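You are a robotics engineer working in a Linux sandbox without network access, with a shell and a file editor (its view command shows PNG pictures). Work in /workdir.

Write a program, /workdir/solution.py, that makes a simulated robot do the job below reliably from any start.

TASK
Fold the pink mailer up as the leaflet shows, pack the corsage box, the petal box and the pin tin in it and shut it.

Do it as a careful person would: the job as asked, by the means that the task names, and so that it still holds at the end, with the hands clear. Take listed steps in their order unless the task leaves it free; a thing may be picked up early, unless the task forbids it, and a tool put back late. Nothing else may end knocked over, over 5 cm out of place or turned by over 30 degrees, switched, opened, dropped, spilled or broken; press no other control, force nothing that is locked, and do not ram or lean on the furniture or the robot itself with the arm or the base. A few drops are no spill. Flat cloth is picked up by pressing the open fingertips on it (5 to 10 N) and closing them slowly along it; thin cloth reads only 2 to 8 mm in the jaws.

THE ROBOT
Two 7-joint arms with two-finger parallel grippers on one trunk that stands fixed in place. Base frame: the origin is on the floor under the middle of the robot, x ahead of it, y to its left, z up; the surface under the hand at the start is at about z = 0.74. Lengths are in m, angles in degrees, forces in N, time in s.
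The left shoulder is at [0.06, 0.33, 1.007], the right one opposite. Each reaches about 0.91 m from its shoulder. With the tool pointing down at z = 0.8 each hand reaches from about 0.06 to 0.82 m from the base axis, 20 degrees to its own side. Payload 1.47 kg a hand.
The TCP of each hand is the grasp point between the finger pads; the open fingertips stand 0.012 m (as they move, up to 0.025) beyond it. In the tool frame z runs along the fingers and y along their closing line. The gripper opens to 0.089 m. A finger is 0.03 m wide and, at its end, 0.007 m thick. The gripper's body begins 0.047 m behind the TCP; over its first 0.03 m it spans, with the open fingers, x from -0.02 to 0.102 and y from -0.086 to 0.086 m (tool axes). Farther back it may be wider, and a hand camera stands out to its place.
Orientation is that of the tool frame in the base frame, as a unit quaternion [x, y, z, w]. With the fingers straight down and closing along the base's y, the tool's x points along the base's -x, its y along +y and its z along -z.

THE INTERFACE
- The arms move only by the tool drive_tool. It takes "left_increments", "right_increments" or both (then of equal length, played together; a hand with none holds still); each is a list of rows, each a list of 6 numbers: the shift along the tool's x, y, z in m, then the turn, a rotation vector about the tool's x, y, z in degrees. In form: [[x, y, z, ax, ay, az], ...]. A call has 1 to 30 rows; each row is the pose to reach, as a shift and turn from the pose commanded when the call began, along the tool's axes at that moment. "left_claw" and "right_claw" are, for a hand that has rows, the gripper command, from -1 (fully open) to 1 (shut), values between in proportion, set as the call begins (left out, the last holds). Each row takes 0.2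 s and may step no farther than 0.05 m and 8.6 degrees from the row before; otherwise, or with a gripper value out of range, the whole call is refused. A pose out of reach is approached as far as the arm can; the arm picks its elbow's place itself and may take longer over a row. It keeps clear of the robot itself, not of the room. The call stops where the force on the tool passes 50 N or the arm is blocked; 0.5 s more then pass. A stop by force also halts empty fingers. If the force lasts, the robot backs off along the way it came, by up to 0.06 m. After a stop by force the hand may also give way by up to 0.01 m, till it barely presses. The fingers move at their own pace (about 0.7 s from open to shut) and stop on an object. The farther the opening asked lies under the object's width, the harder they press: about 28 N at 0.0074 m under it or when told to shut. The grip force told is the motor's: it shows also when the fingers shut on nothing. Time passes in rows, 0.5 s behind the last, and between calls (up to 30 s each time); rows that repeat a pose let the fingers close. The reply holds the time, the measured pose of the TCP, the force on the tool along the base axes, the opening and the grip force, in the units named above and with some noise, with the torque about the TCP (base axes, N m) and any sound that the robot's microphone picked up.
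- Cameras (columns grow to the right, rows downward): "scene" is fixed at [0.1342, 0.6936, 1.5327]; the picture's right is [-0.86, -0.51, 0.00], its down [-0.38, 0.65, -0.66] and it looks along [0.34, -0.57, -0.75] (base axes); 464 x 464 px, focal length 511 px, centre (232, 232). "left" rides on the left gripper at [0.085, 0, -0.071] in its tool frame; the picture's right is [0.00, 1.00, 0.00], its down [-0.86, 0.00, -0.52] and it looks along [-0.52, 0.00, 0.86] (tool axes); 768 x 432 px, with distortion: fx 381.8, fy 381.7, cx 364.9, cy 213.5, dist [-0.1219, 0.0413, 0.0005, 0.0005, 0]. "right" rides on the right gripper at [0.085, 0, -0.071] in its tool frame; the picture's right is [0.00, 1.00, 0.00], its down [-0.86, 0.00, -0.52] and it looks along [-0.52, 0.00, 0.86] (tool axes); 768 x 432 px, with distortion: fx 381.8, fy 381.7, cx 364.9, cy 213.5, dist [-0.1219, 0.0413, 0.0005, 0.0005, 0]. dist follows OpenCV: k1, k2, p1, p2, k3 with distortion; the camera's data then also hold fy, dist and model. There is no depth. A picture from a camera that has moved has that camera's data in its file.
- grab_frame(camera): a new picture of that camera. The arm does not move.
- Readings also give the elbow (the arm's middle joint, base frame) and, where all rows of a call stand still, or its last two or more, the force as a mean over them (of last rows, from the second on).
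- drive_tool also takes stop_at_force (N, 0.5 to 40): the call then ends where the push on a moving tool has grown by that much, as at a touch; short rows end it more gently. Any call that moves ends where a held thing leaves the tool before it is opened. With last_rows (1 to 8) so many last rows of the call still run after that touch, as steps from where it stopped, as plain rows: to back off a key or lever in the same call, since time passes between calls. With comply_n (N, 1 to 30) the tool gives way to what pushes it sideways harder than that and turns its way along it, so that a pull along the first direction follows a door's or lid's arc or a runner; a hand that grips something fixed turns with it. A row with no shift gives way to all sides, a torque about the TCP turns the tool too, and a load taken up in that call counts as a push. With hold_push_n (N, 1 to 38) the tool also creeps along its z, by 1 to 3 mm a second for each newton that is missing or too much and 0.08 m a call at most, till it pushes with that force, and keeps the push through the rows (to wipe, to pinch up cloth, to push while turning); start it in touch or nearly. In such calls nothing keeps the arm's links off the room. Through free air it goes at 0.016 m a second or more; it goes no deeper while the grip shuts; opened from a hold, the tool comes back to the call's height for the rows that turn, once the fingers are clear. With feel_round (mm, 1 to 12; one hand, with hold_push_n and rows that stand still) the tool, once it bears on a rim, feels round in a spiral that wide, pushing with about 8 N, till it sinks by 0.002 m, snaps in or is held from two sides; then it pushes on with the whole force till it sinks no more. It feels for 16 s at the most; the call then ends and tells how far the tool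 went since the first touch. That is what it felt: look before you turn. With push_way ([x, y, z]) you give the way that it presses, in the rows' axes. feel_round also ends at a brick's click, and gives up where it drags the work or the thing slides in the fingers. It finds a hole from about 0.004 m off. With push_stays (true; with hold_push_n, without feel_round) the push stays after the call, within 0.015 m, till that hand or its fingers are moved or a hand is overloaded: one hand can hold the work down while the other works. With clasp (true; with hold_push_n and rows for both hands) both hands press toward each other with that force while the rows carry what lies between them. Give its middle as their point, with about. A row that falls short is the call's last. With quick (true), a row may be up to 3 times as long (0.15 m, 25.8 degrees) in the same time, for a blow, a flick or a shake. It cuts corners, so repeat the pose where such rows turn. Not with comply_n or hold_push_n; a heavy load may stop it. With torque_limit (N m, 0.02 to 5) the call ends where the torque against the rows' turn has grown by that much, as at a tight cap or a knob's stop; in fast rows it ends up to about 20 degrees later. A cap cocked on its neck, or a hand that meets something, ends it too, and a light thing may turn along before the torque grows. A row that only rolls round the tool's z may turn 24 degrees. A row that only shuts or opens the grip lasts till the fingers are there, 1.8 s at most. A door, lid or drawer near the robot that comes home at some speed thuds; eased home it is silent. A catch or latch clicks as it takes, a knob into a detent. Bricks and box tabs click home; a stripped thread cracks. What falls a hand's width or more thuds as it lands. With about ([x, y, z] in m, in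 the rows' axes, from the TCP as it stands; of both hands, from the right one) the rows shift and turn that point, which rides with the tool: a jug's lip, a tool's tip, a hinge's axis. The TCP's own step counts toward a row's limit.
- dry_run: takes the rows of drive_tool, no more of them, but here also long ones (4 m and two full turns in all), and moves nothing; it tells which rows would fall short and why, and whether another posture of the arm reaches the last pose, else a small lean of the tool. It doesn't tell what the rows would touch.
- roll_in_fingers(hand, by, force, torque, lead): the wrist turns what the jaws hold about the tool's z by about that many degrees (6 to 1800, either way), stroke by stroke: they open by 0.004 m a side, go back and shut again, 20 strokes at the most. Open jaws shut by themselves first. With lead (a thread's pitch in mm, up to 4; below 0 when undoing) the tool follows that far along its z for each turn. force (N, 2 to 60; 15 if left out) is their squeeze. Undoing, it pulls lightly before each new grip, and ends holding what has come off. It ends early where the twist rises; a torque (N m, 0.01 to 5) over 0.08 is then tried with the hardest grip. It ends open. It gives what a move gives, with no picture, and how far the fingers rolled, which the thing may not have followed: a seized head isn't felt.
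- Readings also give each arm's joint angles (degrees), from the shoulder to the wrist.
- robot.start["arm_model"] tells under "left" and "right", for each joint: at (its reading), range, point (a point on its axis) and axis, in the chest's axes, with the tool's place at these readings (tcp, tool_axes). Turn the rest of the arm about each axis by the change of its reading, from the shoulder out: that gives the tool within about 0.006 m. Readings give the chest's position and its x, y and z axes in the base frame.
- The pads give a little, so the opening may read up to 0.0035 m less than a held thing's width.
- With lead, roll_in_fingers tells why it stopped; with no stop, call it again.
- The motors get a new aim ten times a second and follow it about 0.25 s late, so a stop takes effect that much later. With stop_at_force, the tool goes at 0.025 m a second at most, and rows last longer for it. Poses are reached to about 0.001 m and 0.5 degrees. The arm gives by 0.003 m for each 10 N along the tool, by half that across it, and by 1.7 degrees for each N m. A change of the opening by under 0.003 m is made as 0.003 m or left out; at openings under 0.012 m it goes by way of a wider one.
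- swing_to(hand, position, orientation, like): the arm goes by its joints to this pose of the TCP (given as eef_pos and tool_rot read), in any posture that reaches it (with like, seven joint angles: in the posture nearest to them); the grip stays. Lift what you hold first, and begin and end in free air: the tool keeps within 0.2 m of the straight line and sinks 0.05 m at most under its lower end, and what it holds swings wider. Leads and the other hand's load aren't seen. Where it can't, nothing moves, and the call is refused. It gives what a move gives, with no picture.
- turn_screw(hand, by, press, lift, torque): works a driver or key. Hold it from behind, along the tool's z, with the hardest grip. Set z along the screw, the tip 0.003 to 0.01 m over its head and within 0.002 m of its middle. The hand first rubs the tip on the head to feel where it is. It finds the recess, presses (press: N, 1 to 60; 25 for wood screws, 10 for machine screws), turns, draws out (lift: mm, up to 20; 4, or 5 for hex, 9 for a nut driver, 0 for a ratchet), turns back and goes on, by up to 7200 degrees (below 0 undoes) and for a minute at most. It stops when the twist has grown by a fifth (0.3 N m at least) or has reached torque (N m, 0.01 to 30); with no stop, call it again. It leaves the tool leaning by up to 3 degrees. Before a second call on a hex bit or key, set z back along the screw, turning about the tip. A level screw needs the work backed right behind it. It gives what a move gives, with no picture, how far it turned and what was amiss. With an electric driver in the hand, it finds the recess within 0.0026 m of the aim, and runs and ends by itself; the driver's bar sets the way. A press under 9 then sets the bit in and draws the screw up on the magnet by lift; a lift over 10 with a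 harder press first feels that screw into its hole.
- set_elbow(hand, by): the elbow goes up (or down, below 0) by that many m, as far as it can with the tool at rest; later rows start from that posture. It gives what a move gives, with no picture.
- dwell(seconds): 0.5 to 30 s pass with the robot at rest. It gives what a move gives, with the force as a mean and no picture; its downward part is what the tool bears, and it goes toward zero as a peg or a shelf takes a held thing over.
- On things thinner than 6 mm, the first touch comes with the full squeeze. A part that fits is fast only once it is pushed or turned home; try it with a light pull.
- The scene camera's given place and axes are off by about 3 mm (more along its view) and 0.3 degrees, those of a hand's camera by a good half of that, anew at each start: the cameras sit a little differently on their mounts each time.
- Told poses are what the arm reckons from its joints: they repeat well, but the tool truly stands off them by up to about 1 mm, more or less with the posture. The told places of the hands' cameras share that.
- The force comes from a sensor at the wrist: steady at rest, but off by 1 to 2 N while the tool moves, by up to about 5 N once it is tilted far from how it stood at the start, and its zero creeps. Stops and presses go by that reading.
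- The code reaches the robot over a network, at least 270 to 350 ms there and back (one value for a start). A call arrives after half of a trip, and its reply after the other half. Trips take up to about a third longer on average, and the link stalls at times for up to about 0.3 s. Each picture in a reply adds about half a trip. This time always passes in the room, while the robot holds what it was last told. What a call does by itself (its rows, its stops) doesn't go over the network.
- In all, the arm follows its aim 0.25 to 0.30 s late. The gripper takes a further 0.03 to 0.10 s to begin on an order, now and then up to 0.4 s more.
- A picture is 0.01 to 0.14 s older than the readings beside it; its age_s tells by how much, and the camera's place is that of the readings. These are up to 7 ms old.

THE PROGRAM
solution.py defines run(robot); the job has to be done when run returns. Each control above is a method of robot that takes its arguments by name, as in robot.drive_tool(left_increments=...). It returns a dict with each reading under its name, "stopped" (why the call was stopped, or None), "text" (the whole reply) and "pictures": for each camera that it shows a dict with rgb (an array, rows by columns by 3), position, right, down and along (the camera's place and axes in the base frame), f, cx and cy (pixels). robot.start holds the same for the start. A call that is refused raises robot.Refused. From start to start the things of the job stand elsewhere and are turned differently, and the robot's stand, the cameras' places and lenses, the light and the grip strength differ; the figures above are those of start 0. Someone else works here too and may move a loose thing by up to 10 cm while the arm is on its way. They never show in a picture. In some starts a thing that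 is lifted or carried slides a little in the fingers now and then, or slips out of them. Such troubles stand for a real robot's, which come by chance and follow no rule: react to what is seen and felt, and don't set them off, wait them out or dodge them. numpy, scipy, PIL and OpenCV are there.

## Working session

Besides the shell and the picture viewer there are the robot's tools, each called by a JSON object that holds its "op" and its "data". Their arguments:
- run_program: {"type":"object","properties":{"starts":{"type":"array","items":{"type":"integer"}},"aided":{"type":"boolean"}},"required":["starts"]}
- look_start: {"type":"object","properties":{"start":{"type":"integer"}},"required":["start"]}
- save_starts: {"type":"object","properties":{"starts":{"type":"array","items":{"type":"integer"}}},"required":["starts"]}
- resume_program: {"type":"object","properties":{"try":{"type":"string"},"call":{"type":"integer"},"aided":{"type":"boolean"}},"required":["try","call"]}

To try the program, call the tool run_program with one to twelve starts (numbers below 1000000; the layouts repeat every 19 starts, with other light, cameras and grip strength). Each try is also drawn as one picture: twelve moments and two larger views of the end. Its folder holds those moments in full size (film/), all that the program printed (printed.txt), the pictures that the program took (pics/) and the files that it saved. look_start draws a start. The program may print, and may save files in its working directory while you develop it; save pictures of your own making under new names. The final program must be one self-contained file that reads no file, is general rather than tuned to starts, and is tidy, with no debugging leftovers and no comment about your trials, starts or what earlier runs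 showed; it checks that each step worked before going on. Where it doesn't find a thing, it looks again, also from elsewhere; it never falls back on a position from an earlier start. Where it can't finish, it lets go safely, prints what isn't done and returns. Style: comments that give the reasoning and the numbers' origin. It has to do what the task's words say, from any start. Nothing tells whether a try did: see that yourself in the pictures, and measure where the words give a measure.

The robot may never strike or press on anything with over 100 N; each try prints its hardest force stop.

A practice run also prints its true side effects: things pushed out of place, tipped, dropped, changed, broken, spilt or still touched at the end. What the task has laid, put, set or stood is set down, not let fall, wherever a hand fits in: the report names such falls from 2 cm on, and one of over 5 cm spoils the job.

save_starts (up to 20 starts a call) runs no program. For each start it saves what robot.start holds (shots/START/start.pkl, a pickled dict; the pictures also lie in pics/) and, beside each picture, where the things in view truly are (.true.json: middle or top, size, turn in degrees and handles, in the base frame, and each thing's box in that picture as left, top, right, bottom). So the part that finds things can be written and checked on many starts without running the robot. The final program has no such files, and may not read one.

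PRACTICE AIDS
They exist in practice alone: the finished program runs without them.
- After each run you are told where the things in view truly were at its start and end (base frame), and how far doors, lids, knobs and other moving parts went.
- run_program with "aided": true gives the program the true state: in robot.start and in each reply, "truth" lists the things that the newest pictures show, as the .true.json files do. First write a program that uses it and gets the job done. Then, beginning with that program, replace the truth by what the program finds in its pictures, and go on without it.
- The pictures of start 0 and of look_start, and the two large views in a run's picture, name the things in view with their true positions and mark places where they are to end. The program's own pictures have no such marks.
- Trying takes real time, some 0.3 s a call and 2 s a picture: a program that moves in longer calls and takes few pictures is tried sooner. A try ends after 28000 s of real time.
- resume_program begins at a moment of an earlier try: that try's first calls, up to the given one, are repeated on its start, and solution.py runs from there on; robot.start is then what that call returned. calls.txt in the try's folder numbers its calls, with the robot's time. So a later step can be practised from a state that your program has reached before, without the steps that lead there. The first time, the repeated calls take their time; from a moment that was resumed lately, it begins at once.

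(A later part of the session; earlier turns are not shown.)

```bash
cd /workdir && cat fin/c_see.py
```

```text
# ---------------------------------------------------------------- pictures

def chroma(rgb):
    """log(r/g), log(b/g) and log brightness: shade leaves the first two alone,
    and a colour cast only adds a constant to them."""
    L = np.log(cv2.GaussianBlur(rgb.astype(np.float32), (0, 0), 0.7) + 4)
    return L[..., 0] - L[..., 1], L[..., 2] - L[..., 1], L.mean(-1)


def gripper_parts(pose, opening):
    """Corner points of the two fingers and of the body, a little enlarged."""
    def block(*levels):
        return np.array([(x, y, z) for z, xs, ys in levels for x in xs for y in ys]) @ pose.R.T + pose.tcp

    tip, w, x = tip_z(opening) + 0.002, opening / 2, (-0.017, 0.017)
    return [block((tip, x, s * V(w - 0.002, w + 0.009)), (tip - 0.012, x, s * V(w - 0.002, w + 0.016)),
                  (tip - 0.055, x, s * V(w - 0.002, w + 0.027))) for s in HAND] + [
        block((-0.035, (-0.028, 0.028), (-0.065, 0.065)), (-0.25, (-0.05, 0.05), (-0.055, 0.055)))]


class View:
    """A picture without its distortion, with colours taken relative to the wood.
    `mount` corrects the camera's told place (m) and axes (degrees), in its own axes."""

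    def __init__(self, picture, mount, wood=None, blocks=()):
        self.mount = mount
        self.f, self.c = V(picture['f'], picture.get('fy', picture['f'])), V(picture['cx'], picture['cy'])
        self.rgb = np.ascontiguousarray(picture['rgb'])
        if picture.get('dist') is not None:
            K = np.array([[self.f[0], 0, self.c[0]], [0, self.f[1], self.c[1]], [0, 0, 1]])
            self.rgb = cv2.undistort(self.rgb, K, V(*picture['dist']))
        self.told_eye = V(*picture['position'])
        self.told_axes = np.array([picture[k] for k in ('right', 'down', 'along')], float).T
        self.size = V(*self.rgb.shape[1::-1])
        self.free = np.ones(self.rgb.shape[:2], np.float32)      # 0 where a gripper hides the view
        for points in blocks:
            uv, depth = self.project(points)
            if depth.min() > 0.02:
                cv2.fillConvexPoly(self.free, cv2.convexHull(np.round(uv).astype(np.int32)), 0)
        colours = chroma(self.rgb)
        self.wood_colour = self.table_colour(colours) if wood is None else wood
        self.a, self.b, self.light = (c - float(w) for c, w in zip(colours, self.wood_colour))
        # Against the wood at (0, 0), pink lies at (0.12, 0.33) and white or grey at (-0.18, 0.28).
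        lit = np.clip((self.light + 2.1) / 0.4, 0, 1) * self.free
        self.pink = np.clip(np.minimum((self.b + 0.4 * self.a) / 0.34, (self.a + 0.17) / 0.28), 0, 1) * lit
        self.wood = np.clip(1.6 - np.hypot(self.a, self.b) / 0.11, 0, 1) * lit

    def table_colour(self, colours):
        """The wood is the yellowest of the large patches on the table in front of the robot."""
        x, y = np.meshgrid(np.linspace(0.33, 0.68, 60), np.linspace(-0.45, 0.6, 150))
        uv, depth = self.project(np.c_[x.ravel(), y.ravel(), np.full(x.size, TABLE)])
        u, v = np.round(uv[self.inside(uv) & (depth > 0.02)]).astype(int).T
        c = np.stack([layer[v, u] for layer in colours], 1)[self.free[v, u] > 0]
        middle = np.median(c[c[:, 1] <= np.percentile(c[:, 1], 20)], 0)
        for _ in range(3):
            middle = np.median(c[np.linalg.norm(c[:, :2] - middle[:2], axis=1) < 0.12], 0)
        return middle

    @property
    def eye(self):
        return self.told_eye + self.told_axes @ self.mount[:3]

    @property
    def axes(self):
        return self.told_axes @ spin(self.mount[3:], 1)

    def project(self, points):
        q = (points - self.eye) @ self.axes
        return self.c + self.f * q[..., :2] / np.maximum(q[..., 2:], 0.01), q[..., 2]

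    def rays(self, uv):
        return np.c_[(uv - self.c) / self.f, np.ones(len(uv))] @ self.axes.T

    def on_plane(self, uv, z):
        d = self.rays(np.atleast_2d(uv))
        return self.eye + d * ((z - self.eye[2]) / d[:, 2:])

    def inside(self, uv, margin=0):
        return ((uv >= margin) & (uv <= self.size - 1 - margin)).all(-1)

    def sample(self, layer, uv):
        uv = uv.astype(np.float32)
        return cv2.remap(layer, uv[..., 0], uv[..., 1], cv2.INTER_LINEAR, borderMode=cv2.BORDER_REPLICATE)

    def outline(self, polygons, shrink=1):
        """Mask of what the polygons cover, in a picture `shrink` times smaller."""
        mask = np.zeros((int(self.size[1]) // shrink, int(self.size[0]) // shrink), np.uint8)
        uv, depth = self.project(np.concatenate(polygons))
        uv = np.round(np.clip((uv + 0.5) / shrink - 0.5, -4000, 4000) * 16).astype(np.int32)
        ends = np.cumsum([len(p) for p in polygons])
        for i, j in zip(np.r_[0, ends], ends):
            if depth[i:j].min() > 0.02:
                cv2.fillConvexPoly(mask, uv[i:j], 1, shift=4)
        return mask


def area_score(views, layers, polygons, shrink):
    """Sum of each view's layer over what the polygons cover."""
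    return sum(float((layer * v.outline(polygons, shrink)).sum()) for v, layer in zip(views, layers))


def shrunk(layer, shrink):
    h, w = layer.shape[0] // shrink, layer.shape[1] // shrink
    return cv2.resize(layer[:h * shrink, :w * shrink], (w, h), interpolation=cv2.INTER_AREA)


def climb(score, state, steps, halvings):
    """Pattern search: step along each unknown while that raises the score."""
    best, steps = score(state), dict(steps)
    for _ in range(halvings + 1):
        for _ in range(12):
            before = best
            for key, d in steps.items():
                for trial in ({**state, key: state.get(key, 0) + d}, {**state, key: state.get(key, 0) - d}):
                    s = score(trial)
                    if s > best:
                        best, state = s, trial
                        break
            if best == before:
                break
        steps = {k: d / 2 for k, d in steps.items()}
    return state, best


def rim_points(view, state):
    """The outline points at which this view should show pink giving way to something else."""
    placed, rows = place(state), []
    for i, (name, (R, t)) in enumerate(placed.items()):
        p, eye = PANELS[name], (view.eye - t) @ R
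        z = CARD if eye[2] > CARD / 2 else 0
        rim, out = np.c_[p.rim, np.full(len(p.rim), z)], np.c_[p.out, np.zeros(len(p.rim))]
        along = np.c_[-p.out[:, 1], p.out[:, 0], np.zeros(len(p.rim))]
        (uv, depth), (ua, _), (uo, _), (ub, _) = (
            view.project(q @ R.T + t) for q in (rim, rim + 0.001 * along, rim + 0.001 * out, rim + V(0, 0, CARD - 2 * z)))
        n = (ua - uv)[:, ::-1] * (1, -1)
        n /= np.linalg.norm(n, axis=1)[:, None] + 1e-9
        n *= np.sign(((uo - uv) * n).sum(1))[:, None]
        stripe = p.cut & (((ub - uv) * n).sum(1) > 3.5)
        ok = (depth > 0.04) & view.inside(uv, 5)
        rows.append(np.c_[np.full(len(uv), i), rim, uv, n, depth, stripe][ok])
    rows = np.concatenate(rows)
    if not len(rows):
        return (), (), (), ()
    uv, n, depth, stripe = rows[:, 4:6], rows[:, 6:8], rows[:, 8], rows[:, 9] > 0
    here, within, near, beyond = first_hit(
        placed, view.eye, view.rays(np.concatenate([uv + k * n for k in (0, -4, 2.5, 6)]))).reshape(4, -1)
    ok = (here > depth - 0.001) & np.isfinite(within) & (stripe | (np.isinf(near) & np.isinf(beyond)))
    ok &= view.sample(view.free, uv[:, None] + V(-4, 0, 5)[:, None] * n[:, None]).min(1) > 0.9
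    return rows[ok, 0].astype(int), rows[ok, 1:4], uv[ok], n[ok]


def find_edges(view, uv, n, reach):
    """Offset along each normal of the nearest clear step down from pink, and whether there is one."""
    k = np.arange(-reach - 3, reach + 4)
    p = view.sample(view.pink, uv[:, None] + k[:, None] * n[:, None])
    m = len(k)
    step = (p[:, :m - 5] + p[:, 1:m - 4]) / 2 - (p[:, 3:m - 2] + p[:, 4:m - 1]) / 2
    at = k[2:m - 3]
    best = np.argmax(step * np.exp(-0.5 * (at / reach) ** 2), 1)
    i = np.arange(len(uv))
    fall = np.maximum(np.stack([p[i, best + j] - p[i, best + j + 1] for j in range(4)], 1), 0)
    return at[best] + fall @ V(-1.5, -0.5, 0.5, 1.5) / (fall.sum(1) + 1e-6), step[i, best] > 0.28


def agreement(views, state):
    """Edge points of the model that the pictures confirm, less half of those they don't."""
    total = 0
    for v in views:
        _, _, uv, n = rim_points(v, state)
        if len(uv):
            offset, found = find_edges(v, uv, n, 4)
            total += (1.5 * found * np.exp(-(offset / 3) ** 2) - 0.5).sum()
    return total


def fit_edges(views, state, spread, mounts=()):
    """Least squares on the pink edges. `spread` gives the unknowns and how far each may be off;
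    the camera mounts given are solved for as well. Returns the state, the standard
    error of each unknown, and the share and count of edge points that agree."""
    keys = list(spread)
    sigma = np.r_[list(spread.values()), [0.003, 0.003, 0.003, 0.3, 0.3, 0.3] * len(mounts)]
    x0 = np.concatenate([[state.get(k, 0) for k in keys], *mounts])
    x, state = x0.copy(), dict(state)

    def apply(x):
        state.update(zip(keys, x))
        for j, m in enumerate(mounts):
            m[:] = x[len(keys) + 6 * j:][:6]
        return np.array([np.c_[R, t] for R, t in place(state).values()])

    for reach in (16, 12, 8, 5, 4, 3):
        points = []
        for v in views:
            panel, local, uv, n = rim_points(v, state)
            if len(uv):
                offset, found = find_edges(v, uv, n, reach)
                points.append((v, panel, np.c_[local, np.ones(len(uv))], uv + offset[:, None] * n, n, found))
        if not points:
            return state, dict(spread), 0.0, 0

        def misfit(x):
            T = apply(x)
            return np.concatenate([((v.project(np.einsum('nij,nj->ni', T[panel], local))[0] - goal) * n).sum(1)
                                   for v, panel, local, goal, n, _ in points])

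        found = np.concatenate([p[5] for p in points])
        r = misfit(x)
        J = np.stack([(misfit(x + 0.01 * sigma * e) - r) / 0.01 for e in np.eye(len(x))], 1)
        d = np.zeros(len(x))
        for scale in (1, 0.5, 0.3):
            # Neighbouring points err alike, so ten of them count as one measurement of a pixel.
            w = 0.1 * found / (1 + ((r + J @ d) / (scale * reach)) ** 2) ** 2
            H = J.T @ (w[:, None] * J) + np.eye(len(x))
            d = -np.linalg.solve(H, J.T @ (w * r) + (x - x0) / sigma)
        x = x + d * sigma
        agree = found & (abs(misfit(x)) < 2)
    errors = dict(zip(keys, np.sqrt(np.diag(np.linalg.inv(H))) * sigma))
    return state, errors, float(agree.mean()), int(agree.sum())
```

```bash
cd /workdir && cat fin/d_find.py fin/e_rig.py
```

```text
# ---------------------------------------------------------------- finding things

def find_mailer(views, state, spread, sweeps=None):
    """Fits the model from the expected state, and again after a search on areas that reaches
    much farther. Hinges in `sweeps` are then tried over their whole given range, so that a
    fold that failed is seen as it is. Returns state, errors, share that agrees, count."""
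    layers = [shrunk(v.pink - 0.6 * v.wood - 0.25 * v.free, 4) for v in views]
    steps = {k: 0.04 if k in ('x', 'y') else 12 for k, d in spread.items() if k in ('x', 'y', 'psi') or d > 6}
    rough, _ = climb(lambda s: area_score(views, layers, faces(s), 4), state, steps, 3)
    fit = max((fit_edges(views, s, spread) for s in (state, rough)), key=lambda f: agreement(views, f[0]))
    state = fit[0]
    for key, (low, high) in (sweeps or {}).items():
        state = max([state] + [{**state, key: a} for a in np.arange(low, high, 4.0)], key=lambda s: agreement(views, s))
    if state is not fit[0]:
        fit = max(fit, fit_edges(views, state, spread), key=lambda f: agreement(views, f[0]))
    return fit


def search_mailer(views, state):
    """A rough place for the mailer, in its present shape, anywhere within reach."""
    layers = [shrunk(v.pink - 0.6 * v.wood - 0.25 * v.free, 8) for v in views]

    def score(s):
        return area_score(views, layers, faces(s), 8)

    grid = [{**state, 'x': x, 'y': y, 'psi': psi} for x in np.arange(0.3, 0.65, 0.08)
            for y in np.arange(-0.1, 0.45, 0.08) for psi in range(-90, 91, 30)]
    seeds = sorted(grid, key=score)[-6:]
    return max((climb(score, s, {'x': 0.03, 'y': 0.03, 'psi': 12}, 2) for s in seeds), key=lambda r: r[1])[0]


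def table_edge(views, y):
    """The table's front edge near y as a Frame on it, from where the wood ends; None if unseen."""
    xs, ys = np.arange(0.14, 0.42, 0.001), y + np.arange(-0.3, 0.3, 0.005)
    X, Y = np.meshgrid(xs, ys)
    points = []
    for v in views:
        uv, depth = v.project(np.stack([X, Y, np.full(X.shape, TABLE)], -1))
        seen = v.inside(uv, 2) & (depth > 0.02) & (v.sample(v.free, uv) > 0.9)
        top = v.sample(v.wood * (v.light > -0.75).astype(np.float32), uv)
        rest = np.maximum(top, v.sample(v.pink * (v.light > -0.4).astype(np.float32), uv))
        for row_y, t, r, ok in zip(ys, top, rest, seen):
            # wood for 8 mm behind the edge, neither wood nor card for 15 mm before it
            rises = [i for i in np.flatnonzero((t[1:] > 0.5) & (t[:-1] <= 0.5)) if 18 <= i < len(xs) - 10
                     and ok[i - 18:i + 10].all() and t[i + 2:i + 10].mean() > 0.7 and r[i - 17:i - 2].mean() < 0.25]
            if rises:
                i = rises[0]
                points.append((xs[i] + 0.001 * (0.5 - t[i]) / (t[i + 1] - t[i]), row_y - y))
    if len(points) < 25:
        return None
    x, dy = np.array(points).T
    line = V(0, np.median(x))
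    for band in (0.02, 0.006, 0.003):
        near = abs(x - np.polyval(line, dy)) < band
        if near.sum() < 20:
            return None
        line = np.polyfit(dy[near], x[near], 1)
    return Frame(line[1], y, -math.degrees(math.atan(line[0])))


class Item:
    """Something to pack: its size, its colour against the wood, and its place in the box."""

    def __init__(self, size, colour, y, lean, round_=False):
        (self.length, self.width, self.height), self.colour, self.y, self.lean = size, colour, y, lean
        self.round = round_
        if round_:
            self.base = np.array([cs(a) * self.width / 2 for a in range(0, 360, 20)])
        else:
            self.base = np.array([(1, 1), (1, -1), (-1, -1), (-1, 1)]) * V(self.length, self.width) / 2

    def faces(self, state):
        xy = self.base @ spin((0, 0, 1), state['psi'])[:2, :2].T + (state['x'], state['y'])
        low, high = (np.c_[xy, np.full(len(xy), state['z'] + z)] for z in (0, self.height))
        return [high] + [np.array([low[i - 1], low[i], high[i], high[i - 1]]) for i in range(len(xy))]

    def mask(self, view):
        """Its colour, with the print on it filled in."""
        found = (self.colour(view.a, view.b, view.light) & (view.free > 0)).astype(np.uint8)
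        found = cv2.morphologyEx(found, cv2.MORPH_OPEN, np.ones((2, 2), np.uint8))
        return cv2.morphologyEx(found, cv2.MORPH_CLOSE, np.ones((5, 5), np.uint8))


def is_white(a, b, light):
    return (a < -0.06) & (a + b > 0.02) & (light > -0.5)


def is_red(a, b, light):
    """Dark red lies at a = 0.7; its gold border and its rim are taken in from there."""
    near = cv2.dilate((a > 0.55).astype(np.uint8), np.ones((9, 9), np.uint8)) > 0
    return near & (a > 0.3) & (light > -2.2)


def is_green(a, b, light):
    """The tin is glossy, and pales to (-0.26, 0.2) where it mirrors the lamp."""
    return (a < -0.14) & (a + b < 0.02) & (light > -2.2)


# In the order of packing. They lie side by side within 0.077 m of the middle,
# since the lid's wings come down beside them. The outer two go in with the wrist
# leaning toward the middle, which keeps the knuckles off the side walls.
ITEMS = {'corsage box': Item((0.08, 0.05, 0.02), is_white, -0.048, 8),
         'petal box': Item((0.075, 0.045, 0.018), is_red, 0.054, -12),
         'pin tin': Item((0.045, 0.045, 0.017), is_green, 0.004, 0, round_=True)}


def find_item(view, item):
    """Where the item lies, or None. 'match' is the overlap of its outline with its colour patch,
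    'whole' whether all of it is in the picture, and 'near' whether the camera is within 0.5 m."""
    count, labels, stats, middles = cv2.connectedComponentsWithStats(item.mask(view))
    best = None
    for k in np.flatnonzero(stats[1:, cv2.CC_STAT_AREA] > 40) + 1:
        p = view.on_plane(middles[k], TABLE + item.height)[0]
        if not (0.15 < p[0] < 0.8 and abs(p[1]) < 0.6) or view.project(p)[1] < 0.03:
            continue
        patch = np.zeros(labels.shape, np.uint8)
        cv2.fillConvexPoly(patch, cv2.convexHull(cv2.findNonZero((labels == k).astype(np.uint8))), 1)
        state = {'x': p[0], 'y': p[1], 'psi': 0}
        if not 0.3 < patch.sum() / (view.outline(item.faces(state)).sum() + 1) < 2:
            continue
        free = view.free > 0

        def match(s):
            drawn = view.outline(item.faces(s)).astype(bool) & free
            return np.count_nonzero(drawn & (patch > 0)) / np.count_nonzero(drawn | (patch > 0) & free)

        steps = {'x': 0.004, 'y': 0.004}
        if not item.round:
            state = max(({**state, 'psi': a} for a in range(0, 180, 15)), key=match)
            steps['psi'] = 6
        state, overlap = climb(match, state, steps, 3)
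        if overlap > 0.6 and (best is None or overlap > best['match']):
            whole = view.inside(view.project(np.concatenate(item.faces(state)))[0]).all()
            best = {**state, 'match': overlap, 'whole': whole, 'near': view.project(p)[1] < 0.5}
    return best


# ---------------------------------------------------------------- the arms

class Hitch(Exception):
    """A step did not go as planned; the hands are to be cleared and the step tried again."""


class Slip(Hitch):
    """The robot reports that what a hand held has left it."""


class GiveUp(Exception):
    """The job can't be finished."""


class Arms:
    """Moves the tools along poses in the base frame. Everything is keyed by side."""

    def __init__(self, robot):
        self.robot, self.last, self.aim, self.clicks = robot, robot.start, {}, 0
        for s in HAND:
            self.sync(s)

    def read(self, s, what):
        return np.array(self.last[HAND[s] + '_' + what], float)

    def opening(self, s):
        return float(self.read(s, 'opening'))

    def push(self, s):
        """Upward force on the tool."""
        return self.read(s, 'force')[2]

    @staticmethod
    def heading(s, p):
        """Heading of a point from this side's shoulder; the wrist turns about 175 degrees either way of it."""
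        return math.degrees(math.atan2(p[1] - s * 0.33, p[0] - 0.06))

    def pose(self, s):
        p = self.read(s, 'eef_pos')
        near = self.aim[s].az if s in self.aim else self.heading(s, p) + s * self.read(s, 'joint angles')[6]
        return Pose.of(p, Rot.from_quat(self.read(s, 'tool_rot')).as_matrix(), near)

    def sync(self, s):
        """Rows count from the commanded pose, which a stop resets to the measured one."""
        self.aim[s] = self.pose(s).about(self.aim[s].at if s in self.aim else (0, 0, 0))

    def call(self, control, **arguments):
        try:
            self.last = getattr(self.robot, control)(**arguments)
        except self.robot.Refused as refusal:
            raise Hitch('%s was refused: %s' % (control, refusal))
        self.clicks += sum(line.count('click') for line in self.last['text'].split('\n') if line.startswith('heard'))

    def line(self, start, poses, step=0.04, turn=8.0):
        """Rows from start through the poses, none longer than step (m) and turn (degrees)."""
        rows = []
        for a, b in zip([start, *poses], poses):
            n = max(1, math.ceil(np.linalg.norm(b.tcp - a.tcp) / step), math.ceil(abs(b.az - a.az) / turn))
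            while True:
                part = [a.toward(b, k / n) for k in range(n + 1)]
                if all(np.linalg.norm(u.tcp - v.tcp) <= step + 1e-6 and turn_between(u.R, v.R) <= turn + 1e-3
                       for u, v in zip(part, part[1:])):
                    break
                n += 1
            rows += part[1:]
        return rows

    def play(self, paths, openings=None, touch=None, spare=3):
        """Plays each hand's rows together. Returns whether the touch asked for was felt."""
        n = max(map(len, paths.values()))
        paths = {s: list(rows) + [rows[-1]] * (n - len(rows)) for s, rows in paths.items()}
        for first in range(0, n, 30):
            arguments = {'stop_at_force': touch} if touch else {}
            for s, rows in paths.items():
                c = self.aim[s]
                arguments[HAND[s] + '_increments'] = [
                    np.r_[(b.tcp - c.tcp) @ c.R, Rot.from_matrix(c.R.T @ b.R).as_rotvec(degrees=True)].tolist()
                    for b in rows[first:first + 30]]
                if openings and s in openings:
                    arguments[HAND[s] + '_claw'] = float(np.clip(1 - 2 * openings[s] / 0.0889, -1, 1))
            self.call('drive_tool', **arguments)
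            stop = self.last['stopped'] or ''
            short = re.search(r'out of reach.*?row (\d+).*', self.last['text'])
            row = re.search(r'row (\d+)', stop) or short
            done = min(n, first + (int(row.group(1)) if row else 30))
            for s, rows in paths.items():
                self.aim[s] = rows[done - 1]
                if stop or short:
                    self.sync(s)
            if 'as much as was asked' in stop:
                return True
            if stop:
                raise (Slip if 'left the tool' in stop else Hitch)(stop)
            if short:
                # A row missed by a hair does no harm: go on from where the arm got to.
                if not spare or any(np.linalg.norm(self.aim[s].tcp - rows[done - 1].tcp) > 0.012
                                    for s, rows in paths.items()):
                    raise Hitch(short.group(0))
                if done == n:
                    return False
                rest = {s: [self.aim[s].toward(rows[done], 0.5)] + rows[done:] for s, rows in paths.items()}
                return self.play(rest, openings, touch, spare - 1)
        return False

    def go(self, s, *poses, step=0.04, turn=8.0, opening=None, touch=None):
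        return self.play({s: self.line(self.aim[s], poses, step, turn)},
                         None if opening is None else {s: opening}, touch)

    def both(self, left, right, step=0.04, openings=None):
        self.play({1: self.line(self.aim[1], left, step), -1: self.line(self.aim[-1], right, step)}, openings)

    def grip(self, s, opening, pose=None):
        """Sets the opening and waits for it. Narrowing on a fold lets the card slide
        between the pads, which the robot takes for a loss; nothing is lost then."""
        for _ in range(3):
            try:
                self.play({s: self.line(self.aim[s], [pose]) + [pose] * 2 if pose else [self.aim[s]]}, {s: opening})
                break
            except Slip:
                continue
        return self.opening(s)

    def pinch(self, s, what):
        """Shuts on one layer of card, which reads 3 mm less the give of the pads."""
        if not 0.0012 < self.grip(s, 0) < 0.0055:
            raise Hitch('the fingers did not find the %s' % what)

    def release(self, s, opening, *away, step=0.04):
        """Opens, gives the fingers 0.8 s, then leaves."""
        self.play({s: [self.aim[s]] * 4 + self.line(self.aim[s], away, step)}, {s: opening})

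    def swing(self, s, pose, like=None):
        """Goes to a pose in free air by the joints, which also sets the posture: elbow up unless told."""
        heading = self.heading(s, pose.tcp)
        like = like or [-s * heading / 2, 0, -s * heading / 2, 120, 0, 70]
        self.call('swing_to', hand=HAND[s], position=pose.tcp.tolist(),
                  orientation=Rot.from_matrix(pose.R).as_quat().tolist(), like=[*like, s * (pose.az - heading)])
        self.aim[s] = pose
        self.sync(s)
        if self.last['stopped']:
            raise Hitch(self.last['stopped'])
```

```bash
cd /workdir && cat fin/f_job.py fin/g_flat.py
```

```text
# ---------------------------------------------------------------- looking, holding, trying again

def watch_pose(M, s):
    """Out of the way at the box's side, with all of the box in the hand's camera."""
    return M.pose((-0.02, 0.24 * s, 0.21), -90 * s, (0, 55 * s))


def hold_pose(M, s):
    """Pinching the front wall from above, leaning out so that the other hand has room."""
    return M.pose((-0.0615, 0.056 * s, 0.052), -90 * s, (0, 35 * s))


class Job(Arms):
    """The arms together with what is known of the scene."""

    def __init__(self, robot):
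        super().__init__(robot)
        self.mounts = {camera: np.zeros(6) for camera in robot.start['pictures']}
        self.woods, self.calibrated = {}, False
        self.state = {}       # the mailer: x, y, psi and the angles of the hinges worked so far
        self.things = {}      # where each thing to pack was last seen
        self.edge = None      # the table's front edge, at the y where the mailer is worked
        self.tabs = {1: 0, -1: 0}   # clicks heard from each side wall's two tabs
        self.holder = None    # the hand that has the front wall

    @property
    def box(self):
        return Frame(self.state['x'], self.state['y'], self.state['psi'])

    def angle(self, name):
        return self.state.get(name, 0)

    @property
    def lid_angle(self):
        """Against the table: 90 upright, 180 shut."""
        return self.angle('back') + self.angle('lid')

    def view(self, camera, reply=None):
        picture = (reply or self.robot.grab_frame(camera=camera))['pictures'][camera]
        blocks = [part for s in HAND for part in gripper_parts(self.pose(s), self.opening(s))]
        view = View(picture, self.mounts[camera], self.woods.get(camera), blocks)
        self.woods[camera] = view.wood_colour
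        return view

    def fit(self, views, expect=None, sweeps=None):
        """Updates the mailer's state if the pictures pin it down to 2 mm; tells whether they did."""
        guess = {**self.state, **(expect or {})}
        spread = {**{k: 4 for k in guess}, **{k: 12 for k in [*(expect or ()), *(sweeps or ())]},
                  'x': 0.02, 'y': 0.02, 'psi': 6}
        state, errors, share, count = find_mailer(views, guess, spread, sweeps)
        if share < 0.55 or count < 50 or max(errors['x'], errors['y']) > 0.002:
            return False
        self.state = state
        return True

    def look(self, expect=None, sweeps=None):
        """Measures the mailer with both hands' cameras. `expect` gives what the last moves should
        have changed, `sweeps` the range of each hinge that may not have followed."""
        for s in HAND:
            if s != self.holder:
                self.sync(s)
        if not self.fit([self.view(HAND[s]) for s in HAND], expect, sweeps):
            self.state.update(expect or {})
            raise Hitch('the mailer is not seen as expected')
        return self.box

    def relocate(self):
        """Finds the mailer wherever it is and however its folds stand, from more than one place."""
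        sweeps = {k: (-60, 110) for k in self.state if k in PANELS}
        for shift in ((0, 0, 0.03), (0.05, 0.03, 0.07), (-0.03, -0.03, 0.05)):
            views = [self.view(camera) for camera in self.mounts]
            self.state = search_mailer(views, self.state)
            M = Frame(self.state['x'], self.state['y'], 0)
            self.both(*([watch_pose(M, s).moved(shift)] for s in HAND))
            if self.fit([self.view(HAND[s]) for s in HAND], sweeps=sweeps):
                return
        raise GiveUp('the mailer can no longer be made out')

    def park(self, s):
        self.go(s, watch_pose(self.box, s))

    def hold(self, s, press=0.003, grasp=hold_pose):
        """Takes the front wall with this hand, pressing the box lightly onto the table, and parks the other.
        The pinch squares the box to the hand, so the frame returned is exact along x."""
        if self.holder != s:
            self.let_go()
            for _ in range(3):
                M = self.box
                self.play({s: self.line(self.aim[s], [hold_pose(M, s).up(0.13)]),
                           -s: self.line(self.aim[-s], [watch_pose(M, -s)])}, {s: 0.04})
                if self.look().gap(M) < 0.025:
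                    break
            P = grasp(self.box, s)
            self.go(s, P.up(0.05))
            self.go(s, P, step=0.012)
            self.pinch(s, 'front wall')
            self.holder = s
        self.go(s, grasp(self.box, s).up(-press))
        return self.box

    def let_go(self):
        if self.holder:
            s, self.holder = self.holder, None
            P = self.aim[s].up(0.003)
            self.go(s, P)
            self.release(s, 0.03, P.up(0.11))

    def drag(self, s, x, y):
        """Slides the box by its front wall to this place, square to the robot."""
        if Frame(x, y, 0).gap(self.box) > 0.012:
            self.hold(s, press=0)
            self.go(s, hold_pose(Frame(x, y, 0), s), step=0.012, turn=3)
            self.state.update(x=x, y=y, psi=0)
            self.let_go()

    def clear(self):
        """Lets go of everything and raises both hands out of the work."""
        self.holder = None
        for s in HAND:
            self.sync(s)
            self.grip(s, min(0.085, self.opening(s) + 0.012))
        for s in sorted(HAND, key=lambda s: -self.aim[s].tcp[2]):
            out = self.aim[s].back(0.05)
            for poses in ([out, out.up(max(0.02, TABLE + 0.24 - out.tcp[2]))], [self.aim[s].up(0.1)]):
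                try:
                    self.go(s, *poses, step=0.015)
                    break
                except Hitch:
                    continue

    def achieve(self, what, done, action, *arguments, tries=4):
        """Repeats an action until `done` says so. After a hitch the hands are cleared and the mailer is found anew."""
        for _ in range(tries):
            if done():
                return
            try:
                action(self, *arguments)
            except Hitch as hitch:
                print('%s: %s; looking again' % (what, hitch))
                self.clear()
                self.relocate()
        if not done():
            raise GiveUp(what + ' did not work')


# ---------------------------------------------------------------- the flat blank

def note_things(job, views):
    for name, item in ITEMS.items():
        found = [f for f in (find_item(v, item) for v in views) if f and f['whole'] and f['match'] > 0.8]
        if found:
            job.things[name] = max(found, key=lambda f: f['match'] + 0.1 * f['near'])


def over_blank(job, shift=(0, 0, 0)):
    """Both cameras above the blank, looking back over its front half at the table's edge."""
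    o = job.box.o
    job.both(*([Pose((min(o[0] + 0.07, 0.6), o[1] + 0.12 * s, TABLE + 0.22), 0).moved(shift)] for s in HAND),
             openings={1: 0, -1: 0})


def survey(job):
    """Finds the things, the blank and the table's edge, and picks the line on which to work."""
    views = [job.view(camera, job.robot.start) for camera in job.mounts]
    job.swing(-1, Pose((0.42, -0.24, TABLE + 0.27), 0))
    job.swing(1, Pose((0.45, 0.32, TABLE + 0.27), 0))
    note_things(job, views)
    for x, y in ((0.6, -0.2), (0.45, -0.3), (0.6, -0.05)):
        if len(job.things) == len(ITEMS):
            break
        job.go(-1, Pose((x, y, TABLE + 0.3), 0))
        note_things(job, [job.view('right'), job.view('scene')])
    if len(job.things) < len(ITEMS):
        raise GiveUp('not found: ' + ', '.join(set(ITEMS) - set(job.things)))

    # The board under the things reaches 0.07 m beyond them, and the blank is 0.24 m to each side.
    y = max(0.2, max(f['y'] for f in job.things.values()) + 0.07 + 0.245)
    for shift in ((0, 0, 0), (-0.04, 0.03, 0.06), (0.03, -0.03, 0.1)):
        job.state = search_mailer([job.view(camera) for camera in job.mounts], {})
        over_blank(job, shift)
        views = [job.view(HAND[s]) for s in HAND]
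        job.edge = table_edge(views, y)
        if job.fit(views) and job.edge:
            return
    raise GiveUp("the blank or the table's edge was not found")


def slide_blank(job, goal):
    """Slides and turns the blank with two shut hands pressed on its floor. Card grips the table
    about as well as the fingertips, so it follows them only 60 % of the way."""
    for _ in range(6):
        over_blank(job)
        M = job.look()
        if np.linalg.norm(M.o - goal.o) < 0.008 and abs(M.psi - goal.psi) < 3:
            return M
        shift, turn = goal.pt(0.01, 0, 0) - M.pt(0.01, 0, 0), goal.psi - M.psi
        gain = min(1 / 0.62, 60 / (abs(turn) + 1e-6), 0.15 / np.linalg.norm(shift))
        shift, turn = shift * gain, turn * gain

        def finger(s, part, z):
            return Pose(M.pt(0.01, 0, z) + (part - 0.19) * shift + V(*0.095 * cs(turn * (part - 0.5) + 90 * s), 0),
                        0, at=TIP)

        # 4.5 mm below the card's face the arm presses with about 10 N.
        n = math.ceil((np.linalg.norm(shift) + math.radians(abs(turn)) * 0.095) / 0.006)
        job.both(*([finger(s, 0, 0.06), finger(s, 0, 0.008)] for s in HAND))
        job.play({s: [finger(s, 0, z) for z in (0.004, 0.002, 0, -0.0015, -0.0015)]
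                  + [finger(s, i / n, -0.0015) for i in range(1, n + 1)] for s in HAND})
        job.both(*([job.aim[s].up(0.06)] for s in HAND))
        job.state.update(x=M.o[0] + 0.62 * shift[0], y=M.o[1] + 0.62 * shift[1], psi=M.psi + 0.62 * turn)
    raise Hitch('the blank does not follow the fingers')


def at_edge(job, gap):
    """The blank's frame when its front edge lies this far behind the table's."""
    return Frame(*job.edge.pt(0.125 + gap, 0, 0)[:2], job.edge.psi)


def calibrate(job):
    """The cameras sit up to 3 mm off their told places. Seen from opposite sides and
    two heights, the blank shows by how much."""
    M = slide_blank(job, at_edge(job, 0.008))
    views = [job.view(HAND[s]) for s in HAND]
    for x, y, z, az, lean in ((0.06, 0.21, 0.14, -90, 10), (0.07, 0.14, 0.17, -165, 0)):
        job.both(*([M.pose((x, y * s, z), az * s, (0, lean * s))] for s in HAND))
        views += [job.view(HAND[s]) for s in HAND]
    mounts = [job.mounts[HAND[s]] for s in HAND]
    before = [m.copy() for m in mounts]
    state, _, share, _ = fit_edges(views, job.state, {'x': 0.01, 'y': 0.01, 'psi': 3}, mounts)
    edge = table_edge(views[:4], job.edge.o[1])
    if share < 0.8 or not edge:
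        for m, old in zip(mounts, before):
            m[:] = old
        raise Hitch('the pictures of the blank disagree')
    job.state, job.edge, job.calibrated = state, edge, True


def on_front_wall(angle, height, y):
    """A point on the front wall's outer face, this far from its hinge, at this fold angle."""
    c, s = cs(angle)
    return V(-0.0615 - height * c - CARD / 2 * s, y, CARD / 2 + height * s - CARD / 2 * c)


def lift_front(job):
    """No finger gets under flat card on a table. So the left hand slides the front wall 13 mm over the
    table's edge, onto a waiting finger of the right, which scoops it up, pinches it and bends it upright."""
    M = job.box
    if M.gap(at_edge(job, 0.008)) > 0.014:
        M = slide_blank(job, at_edge(job, 0.008))
    F = Frame(*job.edge.pt(0.125 - 0.013, job.edge.local(M.o)[1], 0)[:2], job.edge.psi)
    w = 0.03

    def pinching(angle):
        return F.pose((-0.0615, -0.06, 0.0535), 90, (0, -15)).turned(F.vec(0, 1, 0), angle - 90, F.pt(-0.0615, 0, CARD / 2))

    def scooping(angle, tilt, depth):
        return pinching(tilt).put(F.pt(*on_front_wall(angle, 0.063, -0.06)), (0, -w / 2, tip_z(w) - depth))

    def pressing(z):
        return Pose(M.pt(-0.025, -0.03, z), -45, (10, 10), TIP)

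    wait = scooping(0, 52, 0.008)
    job.both([pressing(0.16).moved((0, 0.12, 0)), pressing(0.06), pressing(0.008)],
             [wait.moved((0.06, -0.12, 0.12)), wait.up(0.06), wait.up(0.02)], openings={1: 0, -1: w})
    job.go(-1, wait, step=0.004, touch=4)
    job.go(1, pressing(-0.001), pressing(-0.001).moved(F.vec(-F.local(M.o)[0] / 0.6 - 0.008, 0, 0)), step=0.003)
    job.go(-1, *(scooping(*k) for k in ((8, 46, 0.009), (16, 40, 0.012), (28, 40, 0.022), (40, 40, 0.035))),
           step=0.004, turn=3)
    job.play({-1: job.line(job.aim[-1], [pinching(40)], 0.004) + [pinching(40)] * 3}, {-1: 0})
    job.pinch(-1, 'front wall')
    job.state.update(x=F.o[0], front=45)
    job.go(1, job.aim[1].up(0.02), watch_pose(F, 1))
    job.go(-1, *(pinching(a).up(0.008 * min(1, (a - 40) / 50)) for a in [*range(45, 106, 5), 90]))

    # From x = 0.39 on, a hand fits between the front wall and the robot's trunk.
    x = max(0.39, at_edge(job, 0.003).o[0])
    job.go(-1, job.aim[-1].up(0.008), job.aim[-1].moved((x - F.o[0] - 0.01, 0, 0.008)), step=0.015)
    job.release(-1, 0.04, job.aim[-1].up(0.06))
    job.state.update(x=x + 0.01)
    job.park(-1)
    job.look({'front': 50}, {'front': (0, 90)})


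def crease_front(job, deepest):
    """A fold keeps 0.69 of what it is bent beyond 30 degrees, so the wall must go to 160 to stay upright.
    The left hand pins the floor while a shut right finger bends the wall down to the height given."""
    if job.box.o[0] < 0.37:
        slide_blank(job, Frame(0.4, job.edge.o[1], 0))
    M = job.box

    def pinning(z):
        return M.pose((0.04, 0, z), -90, (20, 20), TIP)

    def bending(angle):
        p = on_front_wall(angle, 0.05, -0.02) + V(0, 0, 0.004 * np.clip((angle - 100) / 40, 0, 1))
        return M.pose(p, 90, (-np.clip(170 - angle, 20, 35), -10), (0, 0.006, tip_z(0)))

    first = bending(max(20, job.angle('front') - 20))
    job.both([pinning(0.1), pinning(0.012)],
             [first.moved(M.vec(-0.02, -0.04, 0.1)), first.moved(M.vec(-0.02, 0, 0.06)), first.moved(M.vec(-0.02, 0, 0.01)), first],
             openings={1: 0, -1: 0})
    job.go(1, pinning(-0.001), step=0.003)
    job.go(-1, *(bending(a) for a in np.arange(max(20, job.angle('front') - 20), 161, 5)))
    for angle in range(166, 192, 3):       # the arm gives, so the measured height decides
        job.go(-1, bending(angle))
        if job.pose(-1).about(job.aim[-1].at).p[2] < TABLE + deepest or job.push(-1) > 32:
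            break
    job.go(-1, *(bending(a) for a in range(angle - 10, 69, -10)), bending(70).up(0.06))
    job.both([pinning(0.012), pinning(0.1), watch_pose(M, 1)], [watch_pose(M, -1)])
    # The ears meet the side flaps on the way down and stay bent back.
    job.look({'front': 87, 'L front ear': -36, 'R front ear': -36}, {'front': (40, 110)})
```

```bash
cd /workdir && cat fin/h_walls.py fin/k_run.py
```

```text
# ---------------------------------------------------------------- back wall, ears and side walls

def lifting_pose(M, s):
    """A deeper hold on the front wall than hold_pose, to lift the blank by."""
    return M.pose((-0.0615, 0.05 * s, 0.045), -90 * s, (0, 25 * s))


def fold_back(job, deepest):
    """The left hand works the back wall by the lid's wing. If the blank still lies flat, the right
    hand first lifts it into a ramp so that the wing can be reached. With the lid kept upright, the
    wall is then pressed down to 160 degrees, till the grip is at the height given."""
    M = job.hold(-1, 0, lifting_pose)
    P, axis, front_hinge = job.aim[-1], M.vec(0, 1, 0), M.pt(-0.0615, 0, CARD / 2)
    LIFT = 0.17                                        # leaves room for the gripper under the wing
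    ramp = -math.degrees(math.asin(LIFT / 0.3635))     # the flap's end stays on the table

    def lifted(h):
        return P.turned(axis, 12 * h / LIFT, front_hinge).up(h)

    def wing(h, floor, wall, lid, along=0.058):
        """The grip on the wing; floor, wall and lid are angles against the table."""
        hinge = front_hinge + V(0, 0, h) + sum(M.vec(size * cs(a)[0], 0, size * cs(a)[1])
                                               for size, a in ((0.123, floor), (0.063, wall)))
        return Pose(hinge + M.vec(along, 0.092, 0), M.psi, M.vec(0, 72, 0)[:2]).back(0.026).turned(axis, -lid, hinge)

    def move(a, b, n):
        steps = np.linspace(a, b, n + 1)[1:]
        job.play({1: job.line(job.aim[1], [wing(*k) for k in steps]), -1: [lifted(k[0]) for k in steps]})
        return b

    if job.angle('back') < 45:
        at = (LIFT, ramp, ramp, ramp, 0.058)
        near = wing(*at).back(0.055).up(-0.018)
        job.both([near.moved((0, 0.02, 0.08))], [P.up(0.03), lifted(LIFT)], step=0.03, openings={1: 0.04})
        job.go(1, near)
        job.go(1, wing(*at).up(-0.004), wing(*at), step=0.01)
        job.pinch(1, 'wing')
        at = move(at, (0.07, -3, 0, 2, 0.058), 8)
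        at = move(at, (0, 0, 40, 42, 0.058), 10)
        job.state.update({'back': 45, 'L wing': 8})
    else:
        at = (0, 0, job.angle('back'), job.lid_angle, 0.058)
        job.go(1, wing(*at).back(0.07), opening=0.05)
        job.go(1, wing(*at), step=0.015)
        job.pinch(1, 'wing')
    at = move(at, (0, 0, 85, 85, 0.058), 9)
    at = move(at, (0, 0, 150, 85, 0.058), 13)
    job.state.update({'back': 80, 'lid': -25, 'L back ear': -36, 'R back ear': -36})
    for wall in range(156, 200, 4):
        at = move(at, (0, 0, wall, 85, 0.058), 2)
        if job.pose(1).tcp[2] < TABLE + deepest or job.push(1) > 45:
            break

    # The wing has crept some 4 mm in the pads. The lid's fold, bent back meanwhile, is
    # bent 15 degrees forward, so that the lid stands nearly upright by itself.
    at = move(at, (0, 0, 90, 85, 0.054), 14)
    at = move(at, (0, 0, 82, 97, 0.054), 3)
    move(at, (0, 0, 88, 78, 0.054), 4)
    job.release(1, 0.045, job.aim[1].back(0.07), job.aim[1].back(0.12).up(0.04))
    job.swing(1, watch_pose(M, 1))
    job.let_go()
    job.go(-1, hold_pose(M, -1).up(0.13))
    job.look({'back': 86, 'lid': -8}, {'back': (40, 100), 'lid': (-45, 15)})


# The finger's lean along x and y for each angle of an ear, chosen to keep the
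# gripper's body off the lid's wing (back ear, +1) and off the front wall (front ear, -1).
EAR_LEANS = {1: np.array([(-15, 15, 50), (0, 12, 50), (45, -8, 45), (90, -16, 32), (130, -18, 18), (165, -20, 10)]),
             -1: np.array([(-65, -10, 0), (0, -10, 5), (45, -6, 18), (90, 0, 22), (130, 8, 16), (165, 12, 10)])}


EAR_IN = 72    # an ear at this angle is pushed the rest of the way by the side wall


def ear_name(s, end):
    return '%s %s ear' % (SIDE[s], 'back' if end > 0 else 'front')


def ear_pose(M, s, end, angle):
    """A shut fingertip on the outer face of an ear, 36 mm from its hinge."""
    table, (c, sn) = EAR_LEANS[end], cs(angle)
    P = M.pose((0, 0, 0), -145 * s, (np.interp(angle, table[:, 0], table[:, 1]), s * np.interp(angle, table[:, 0], table[:, 2])))
    along, inward = M.vec(-end * sn, s * c, 0), M.vec(-end * c, -s * sn, 0)
    half = 0.015 * abs(inward @ P.R[:, 0]) + 0.006 * abs(inward @ P.R[:, 1]) + CARD / 2
    return P.put(M.pt(end * 0.0615, s * 0.0999, 0.019) + 0.036 * along - half * inward, TIP)


def fold_ears(job, s):
    """Pushes both ears of a side far enough in that they spring back to 83 degrees."""
    M = job.hold(-s)
    for end, goal in ((1, 172), (-1, 164)):
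        name = ear_name(s, end)
        if job.angle(name) >= EAR_IN:
            continue
        if job.angle(name) > 40:
            goal += 7         # it has been pushed before, and not far enough
        start = EAR_LEANS[end][0, 0]
        A = ear_pose(M, s, end, start)
        if end > 0:
            job.go(s, *(A.moved(M.vec(0.05, y * s, z)) for y, z in ((0.07, 0.07), (0.04, 0.015), (0.006, 0))), opening=0)
        else:
            job.go(s, A.up(0.085), A.up(0.06), opening=0)
        job.go(s, A, step=0.015)
        job.go(s, *(ear_pose(M, s, end, a) for a in np.linspace(start, goal, 21)), step=0.012)
        job.state[name] = 83
        job.go(s, *(ear_pose(M, s, end, a) for a in np.linspace(goal, goal - 90, 7)), step=0.015)
        job.go(s, job.aim[s].back(0.02), job.aim[s].back(0.02).up(0.07))
    job.park(s)
    job.look(sweeps={ear_name(s, end): (-45, 115) for end in (1, -1)})


def raise_side(job, s):
    """The holding hand tips the box so that this side's flap leaves the table; a finger goes
    under it and bends it up to 95 degrees, from where it springs back to 42."""
    M = job.hold(-s, 0)
    P, outer = job.aim[-s], SIDE[s] + ' outer'
    # The box rolls on the far flap's end while that lies flat, else on the floor's edge.
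    pivot, roll = (0.225, 11) if job.angle(SIDE[-s] + ' outer') < 20 else (0.104, 13.5)

    def tipped(part):
        return P.turned(M.vec(1, 0, 0), s * roll * part, M.pt(0, -s * pivot, 0))

    def under(angle):
        (c, sn), reach = cs(angle), np.interp(angle, (20, 60), (0.118, 0.095))
        return M.pose((-0.02, s * (0.1032 + reach * c + 0.002 * sn), CARD / 2 + reach * sn - 0.002 * c), 0,
                      (-22, s * np.interp(angle, (30, 90), (52, 25))), (0, s * 0.006, tip_z(0)))

    beside = under(20).moved(M.vec(0, 0.045 * s, 0.004))
    job.play({s: job.line(job.aim[s], [beside.up(0.09), beside]), -s: [tipped(k / 8) for k in range(9)]}, {s: 0})
    job.go(s, under(20), step=0.02)
    job.play({s: [under(20 + 2 * k) for k in range(1, 9)], -s: [tipped(k / 8) for k in range(7, -1, -1)] + [P.up(-0.004)]})
    job.state[outer] = 42
    job.go(s, *(under(a) for a in range(40, 96, 5)), step=0.012)
    job.go(s, *(under(a) for a in range(85, 29, -10)), *(under(35).moved(M.vec(0, 0.05 * s, z)) for z in (0, 0.07)))
    job.park(s)
    job.look(sweeps={outer: (0, 70)})


def square_back(job, s):
    """Under the lid's weight the back wall sags by some degrees, and its ears then stand too high for the
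    side walls to roll over. A push on the wing from behind brings it back, and its fold's friction keeps it."""
    M = job.hold(-s)
    lid = job.angle('lid') + 5         # the lid's own fold gives about that much

    def behind(back, y=0.135):
        x = 0.0615 + 0.063 * cs(back)[0] + 0.066 * cs(back + lid)[0] + 0.011
        return M.pose((x, s * y, 0.13), 0, (5, s * 45), TIP)

    clear = behind(job.angle('back') - 12)
    job.go(s, M.pose((0.06, s * 0.21, 0.16), 0, (5, s * 45), TIP), clear.moved(M.vec(0, s * 0.055, 0)), clear, opening=0)
    job.go(s, behind(88), step=0.012)
    job.go(s, behind(76), behind(76, 0.19), M.pose((0.04, s * 0.22, 0.16), 0, (5, s * 45), TIP), step=0.025)
    job.park(s)
    job.look({'back': 87})


def roll_side(job, s):
    """With the fingers 46 mm apart, the outer one pushes the flap upright and over the ears, and the
    inner one takes it down inside. Shutting then lays it against the outer wall, and a press on
    the wall's top seats its two tabs, each with a click."""
    M = job.hold(-s)
    w, clicks = 0.046, job.clicks

    def inner(y, z, lean=0, opening=w):
        return M.pose((-0.014, s * y, z), 0, (-28, s * lean), (0, s * opening / 2, tip_z(opening)))

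    def rising(angle):
        c, sn = cs(angle)
        return inner(0.1032 + 0.1 * c + 0.009 * sn, CARD / 2 + 0.1 * sn - 0.004 * c, np.interp(angle, (32, 90), (38, 20)))

    def over(angle):
        c, sn = cs(angle)
        return inner(0.1 + 0.04 * c + 0.008 * sn, 0.07 + 0.034 * sn, (180 - angle) / 4.5)

    def on_top(x, z):
        return M.pose((x, s * 0.0998, z), 0, (-28, 0), TIP)

    job.go(s, rising(32).moved(M.vec(0, 0.06 * s, 0.08)), rising(32).moved(M.vec(0, 0.045 * s, 0)), opening=w)
    job.go(s, *(rising(a) for a in (32, 45, 60, 75, 88)), step=0.012)
    job.go(s, *(over(a) for a in range(105, 181, 15)), step=0.006)
    job.state.update({SIDE[s] + ' outer': 78, SIDE[s] + ' top': 44, SIDE[s] + ' inner': 17})
    job.go(s, inner(0.11 - w, 0.06), inner(0.11 - w, 0.05), inner(0.1065 - w, 0.026), step=0.005)
    if job.push(s) > 18:
        raise Hitch('a finger came down on the wall')
    # The hand rises as it shuts, so that the inner wall's tabs don't catch on the floor.
    for opening, z in ((0.033, 0.026), (0.02, 0.028), (0, 0.031), (0, 0.034), (0, 0.037), (0, 0.04)):
        P = inner(0.1055 - max(opening, 0.0105), z, 0, max(opening, 0.0105))
        if job.grip(s, opening, P) < 0.0115:
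            break
    try:
        job.go(s, P.up(-0.016), step=0.0015, touch=12)
    except Slip:
        pass                  # the pads are meant to slide down the wall here
    job.release(s, 0.025, P.up(0.065))
    for x in (0.008, -0.025, 0.022):
        job.go(s, on_top(x, 0.095), on_top(x, 0.095), on_top(x, 0.082), step=0.01, opening=0)
        job.go(s, on_top(x, 0.055), step=0.0015, touch=18)
        job.go(s, on_top(x, 0.1))
        if job.tabs[s] + job.clicks - clicks >= 2:
            break
    job.tabs[s] += job.clicks - clicks
    job.park(s)
    if job.tabs[s]:
        job.look({SIDE[s] + ' ' + part: 90 for part in ('outer', 'top', 'inner', 'front ear', 'back ear')})
    else:
        job.look(sweeps={SIDE[s] + ' ' + part: (0, 110) for part in ('outer', 'top', 'inner')})


# ---------------------------------------------------------------- the job

WALLS_X = 0.48    # where the arms have the most room round the side walls
LID_X = 0.44      # nearer, so that the left arm reaches behind the upright lid
FLAP_IN = 68      # from this angle on, the steering finger can take the flap in


def fold_walls(job):
    """The leaflet's steps 2 to 5."""
    deeper = iter(np.arange(0, 0.1, 0.0025))      # each new try bends a fold a little farther

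    def front_up():
        return job.angle('front') > 33

    job.achieve('calibrating the cameras', lambda: job.calibrated, calibrate)
    job.achieve('lifting the front wall', front_up, lift_front)
    job.achieve('creasing the front wall', lambda: job.angle('front') > 81,
                lambda job: crease_front(job, 0.0215 - next(deeper)))
    deeper = iter(np.arange(0, 0.1, 0.004))
    job.achieve('folding the back wall', lambda: job.angle('back') > 80 and 70 < job.lid_angle < 97,
                lambda job: fold_back(job, 0.073 - next(deeper)))
    job.achieve('moving the box', lambda: job.box.gap(Frame(WALLS_X, job.edge.o[1], 0)) < 0.02,
                Job.drag, -1, WALLS_X, job.edge.o[1])
    for s in (1, -1):
        job.achieve('folding the %s ears' % HAND[s],
                    lambda: min(job.angle(ear_name(s, end)) for end in (1, -1)) >= EAR_IN, fold_ears, s)
    for s in (-1, 1):
        job.achieve('raising the %s side' % HAND[s], lambda: job.angle(SIDE[s] + ' outer') > 33, raise_side, s)
    for s in (1, -1):
        job.achieve('locking the %s wall' % HAND[s], lambda: job.tabs[s] >= 2, lock_side, s)


def lock_side(job, s):
    if not job.tabs[-s] and job.angle('back') < 86:
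        square_back(job, s)
    roll_side(job, s)


def pack_things(job):
    job.achieve('moving the box', lambda: job.box.gap(Frame(LID_X, job.edge.o[1], 0)) < 0.02,
                Job.drag, 1, LID_X, job.edge.o[1])
    for name in [*ITEMS, *ITEMS]:         # twice, as setting one down may shift another
        job.achieve('packing the ' + name, lambda: is_packed(job, name), pack, name, tries=5)


def close_box(job):
    """The leaflet's steps 6 and 7."""
    job.achieve('folding the wings and the flap',
                lambda: min(job.angle('L wing'), job.angle('R wing')) > 86 and job.angle('flap') > FLAP_IN, fold_lid_parts)
    job.achieve('shutting the lid', lambda: job.lid_angle > 175, shut_lid)


def run(robot):
    job = Job(robot)
    stages = [('finding the things', survey), ('folding the mailer', fold_walls),
              ('packing', pack_things), ('shutting the mailer', close_box)]
    for i, (_, stage) in enumerate(stages):
        try:
            stage(job)
        except (GiveUp, Hitch) as reason:
            print('Stopped: %s. Not done: %s.' % (reason, ', '.join(name for name, _ in stages[i:])))
            try:
                job.clear()
            except Hitch as hitch:
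                print('The hands could not be raised: %s.' % hitch)
            return
    print('The mailer is folded, packed and shut.')
```

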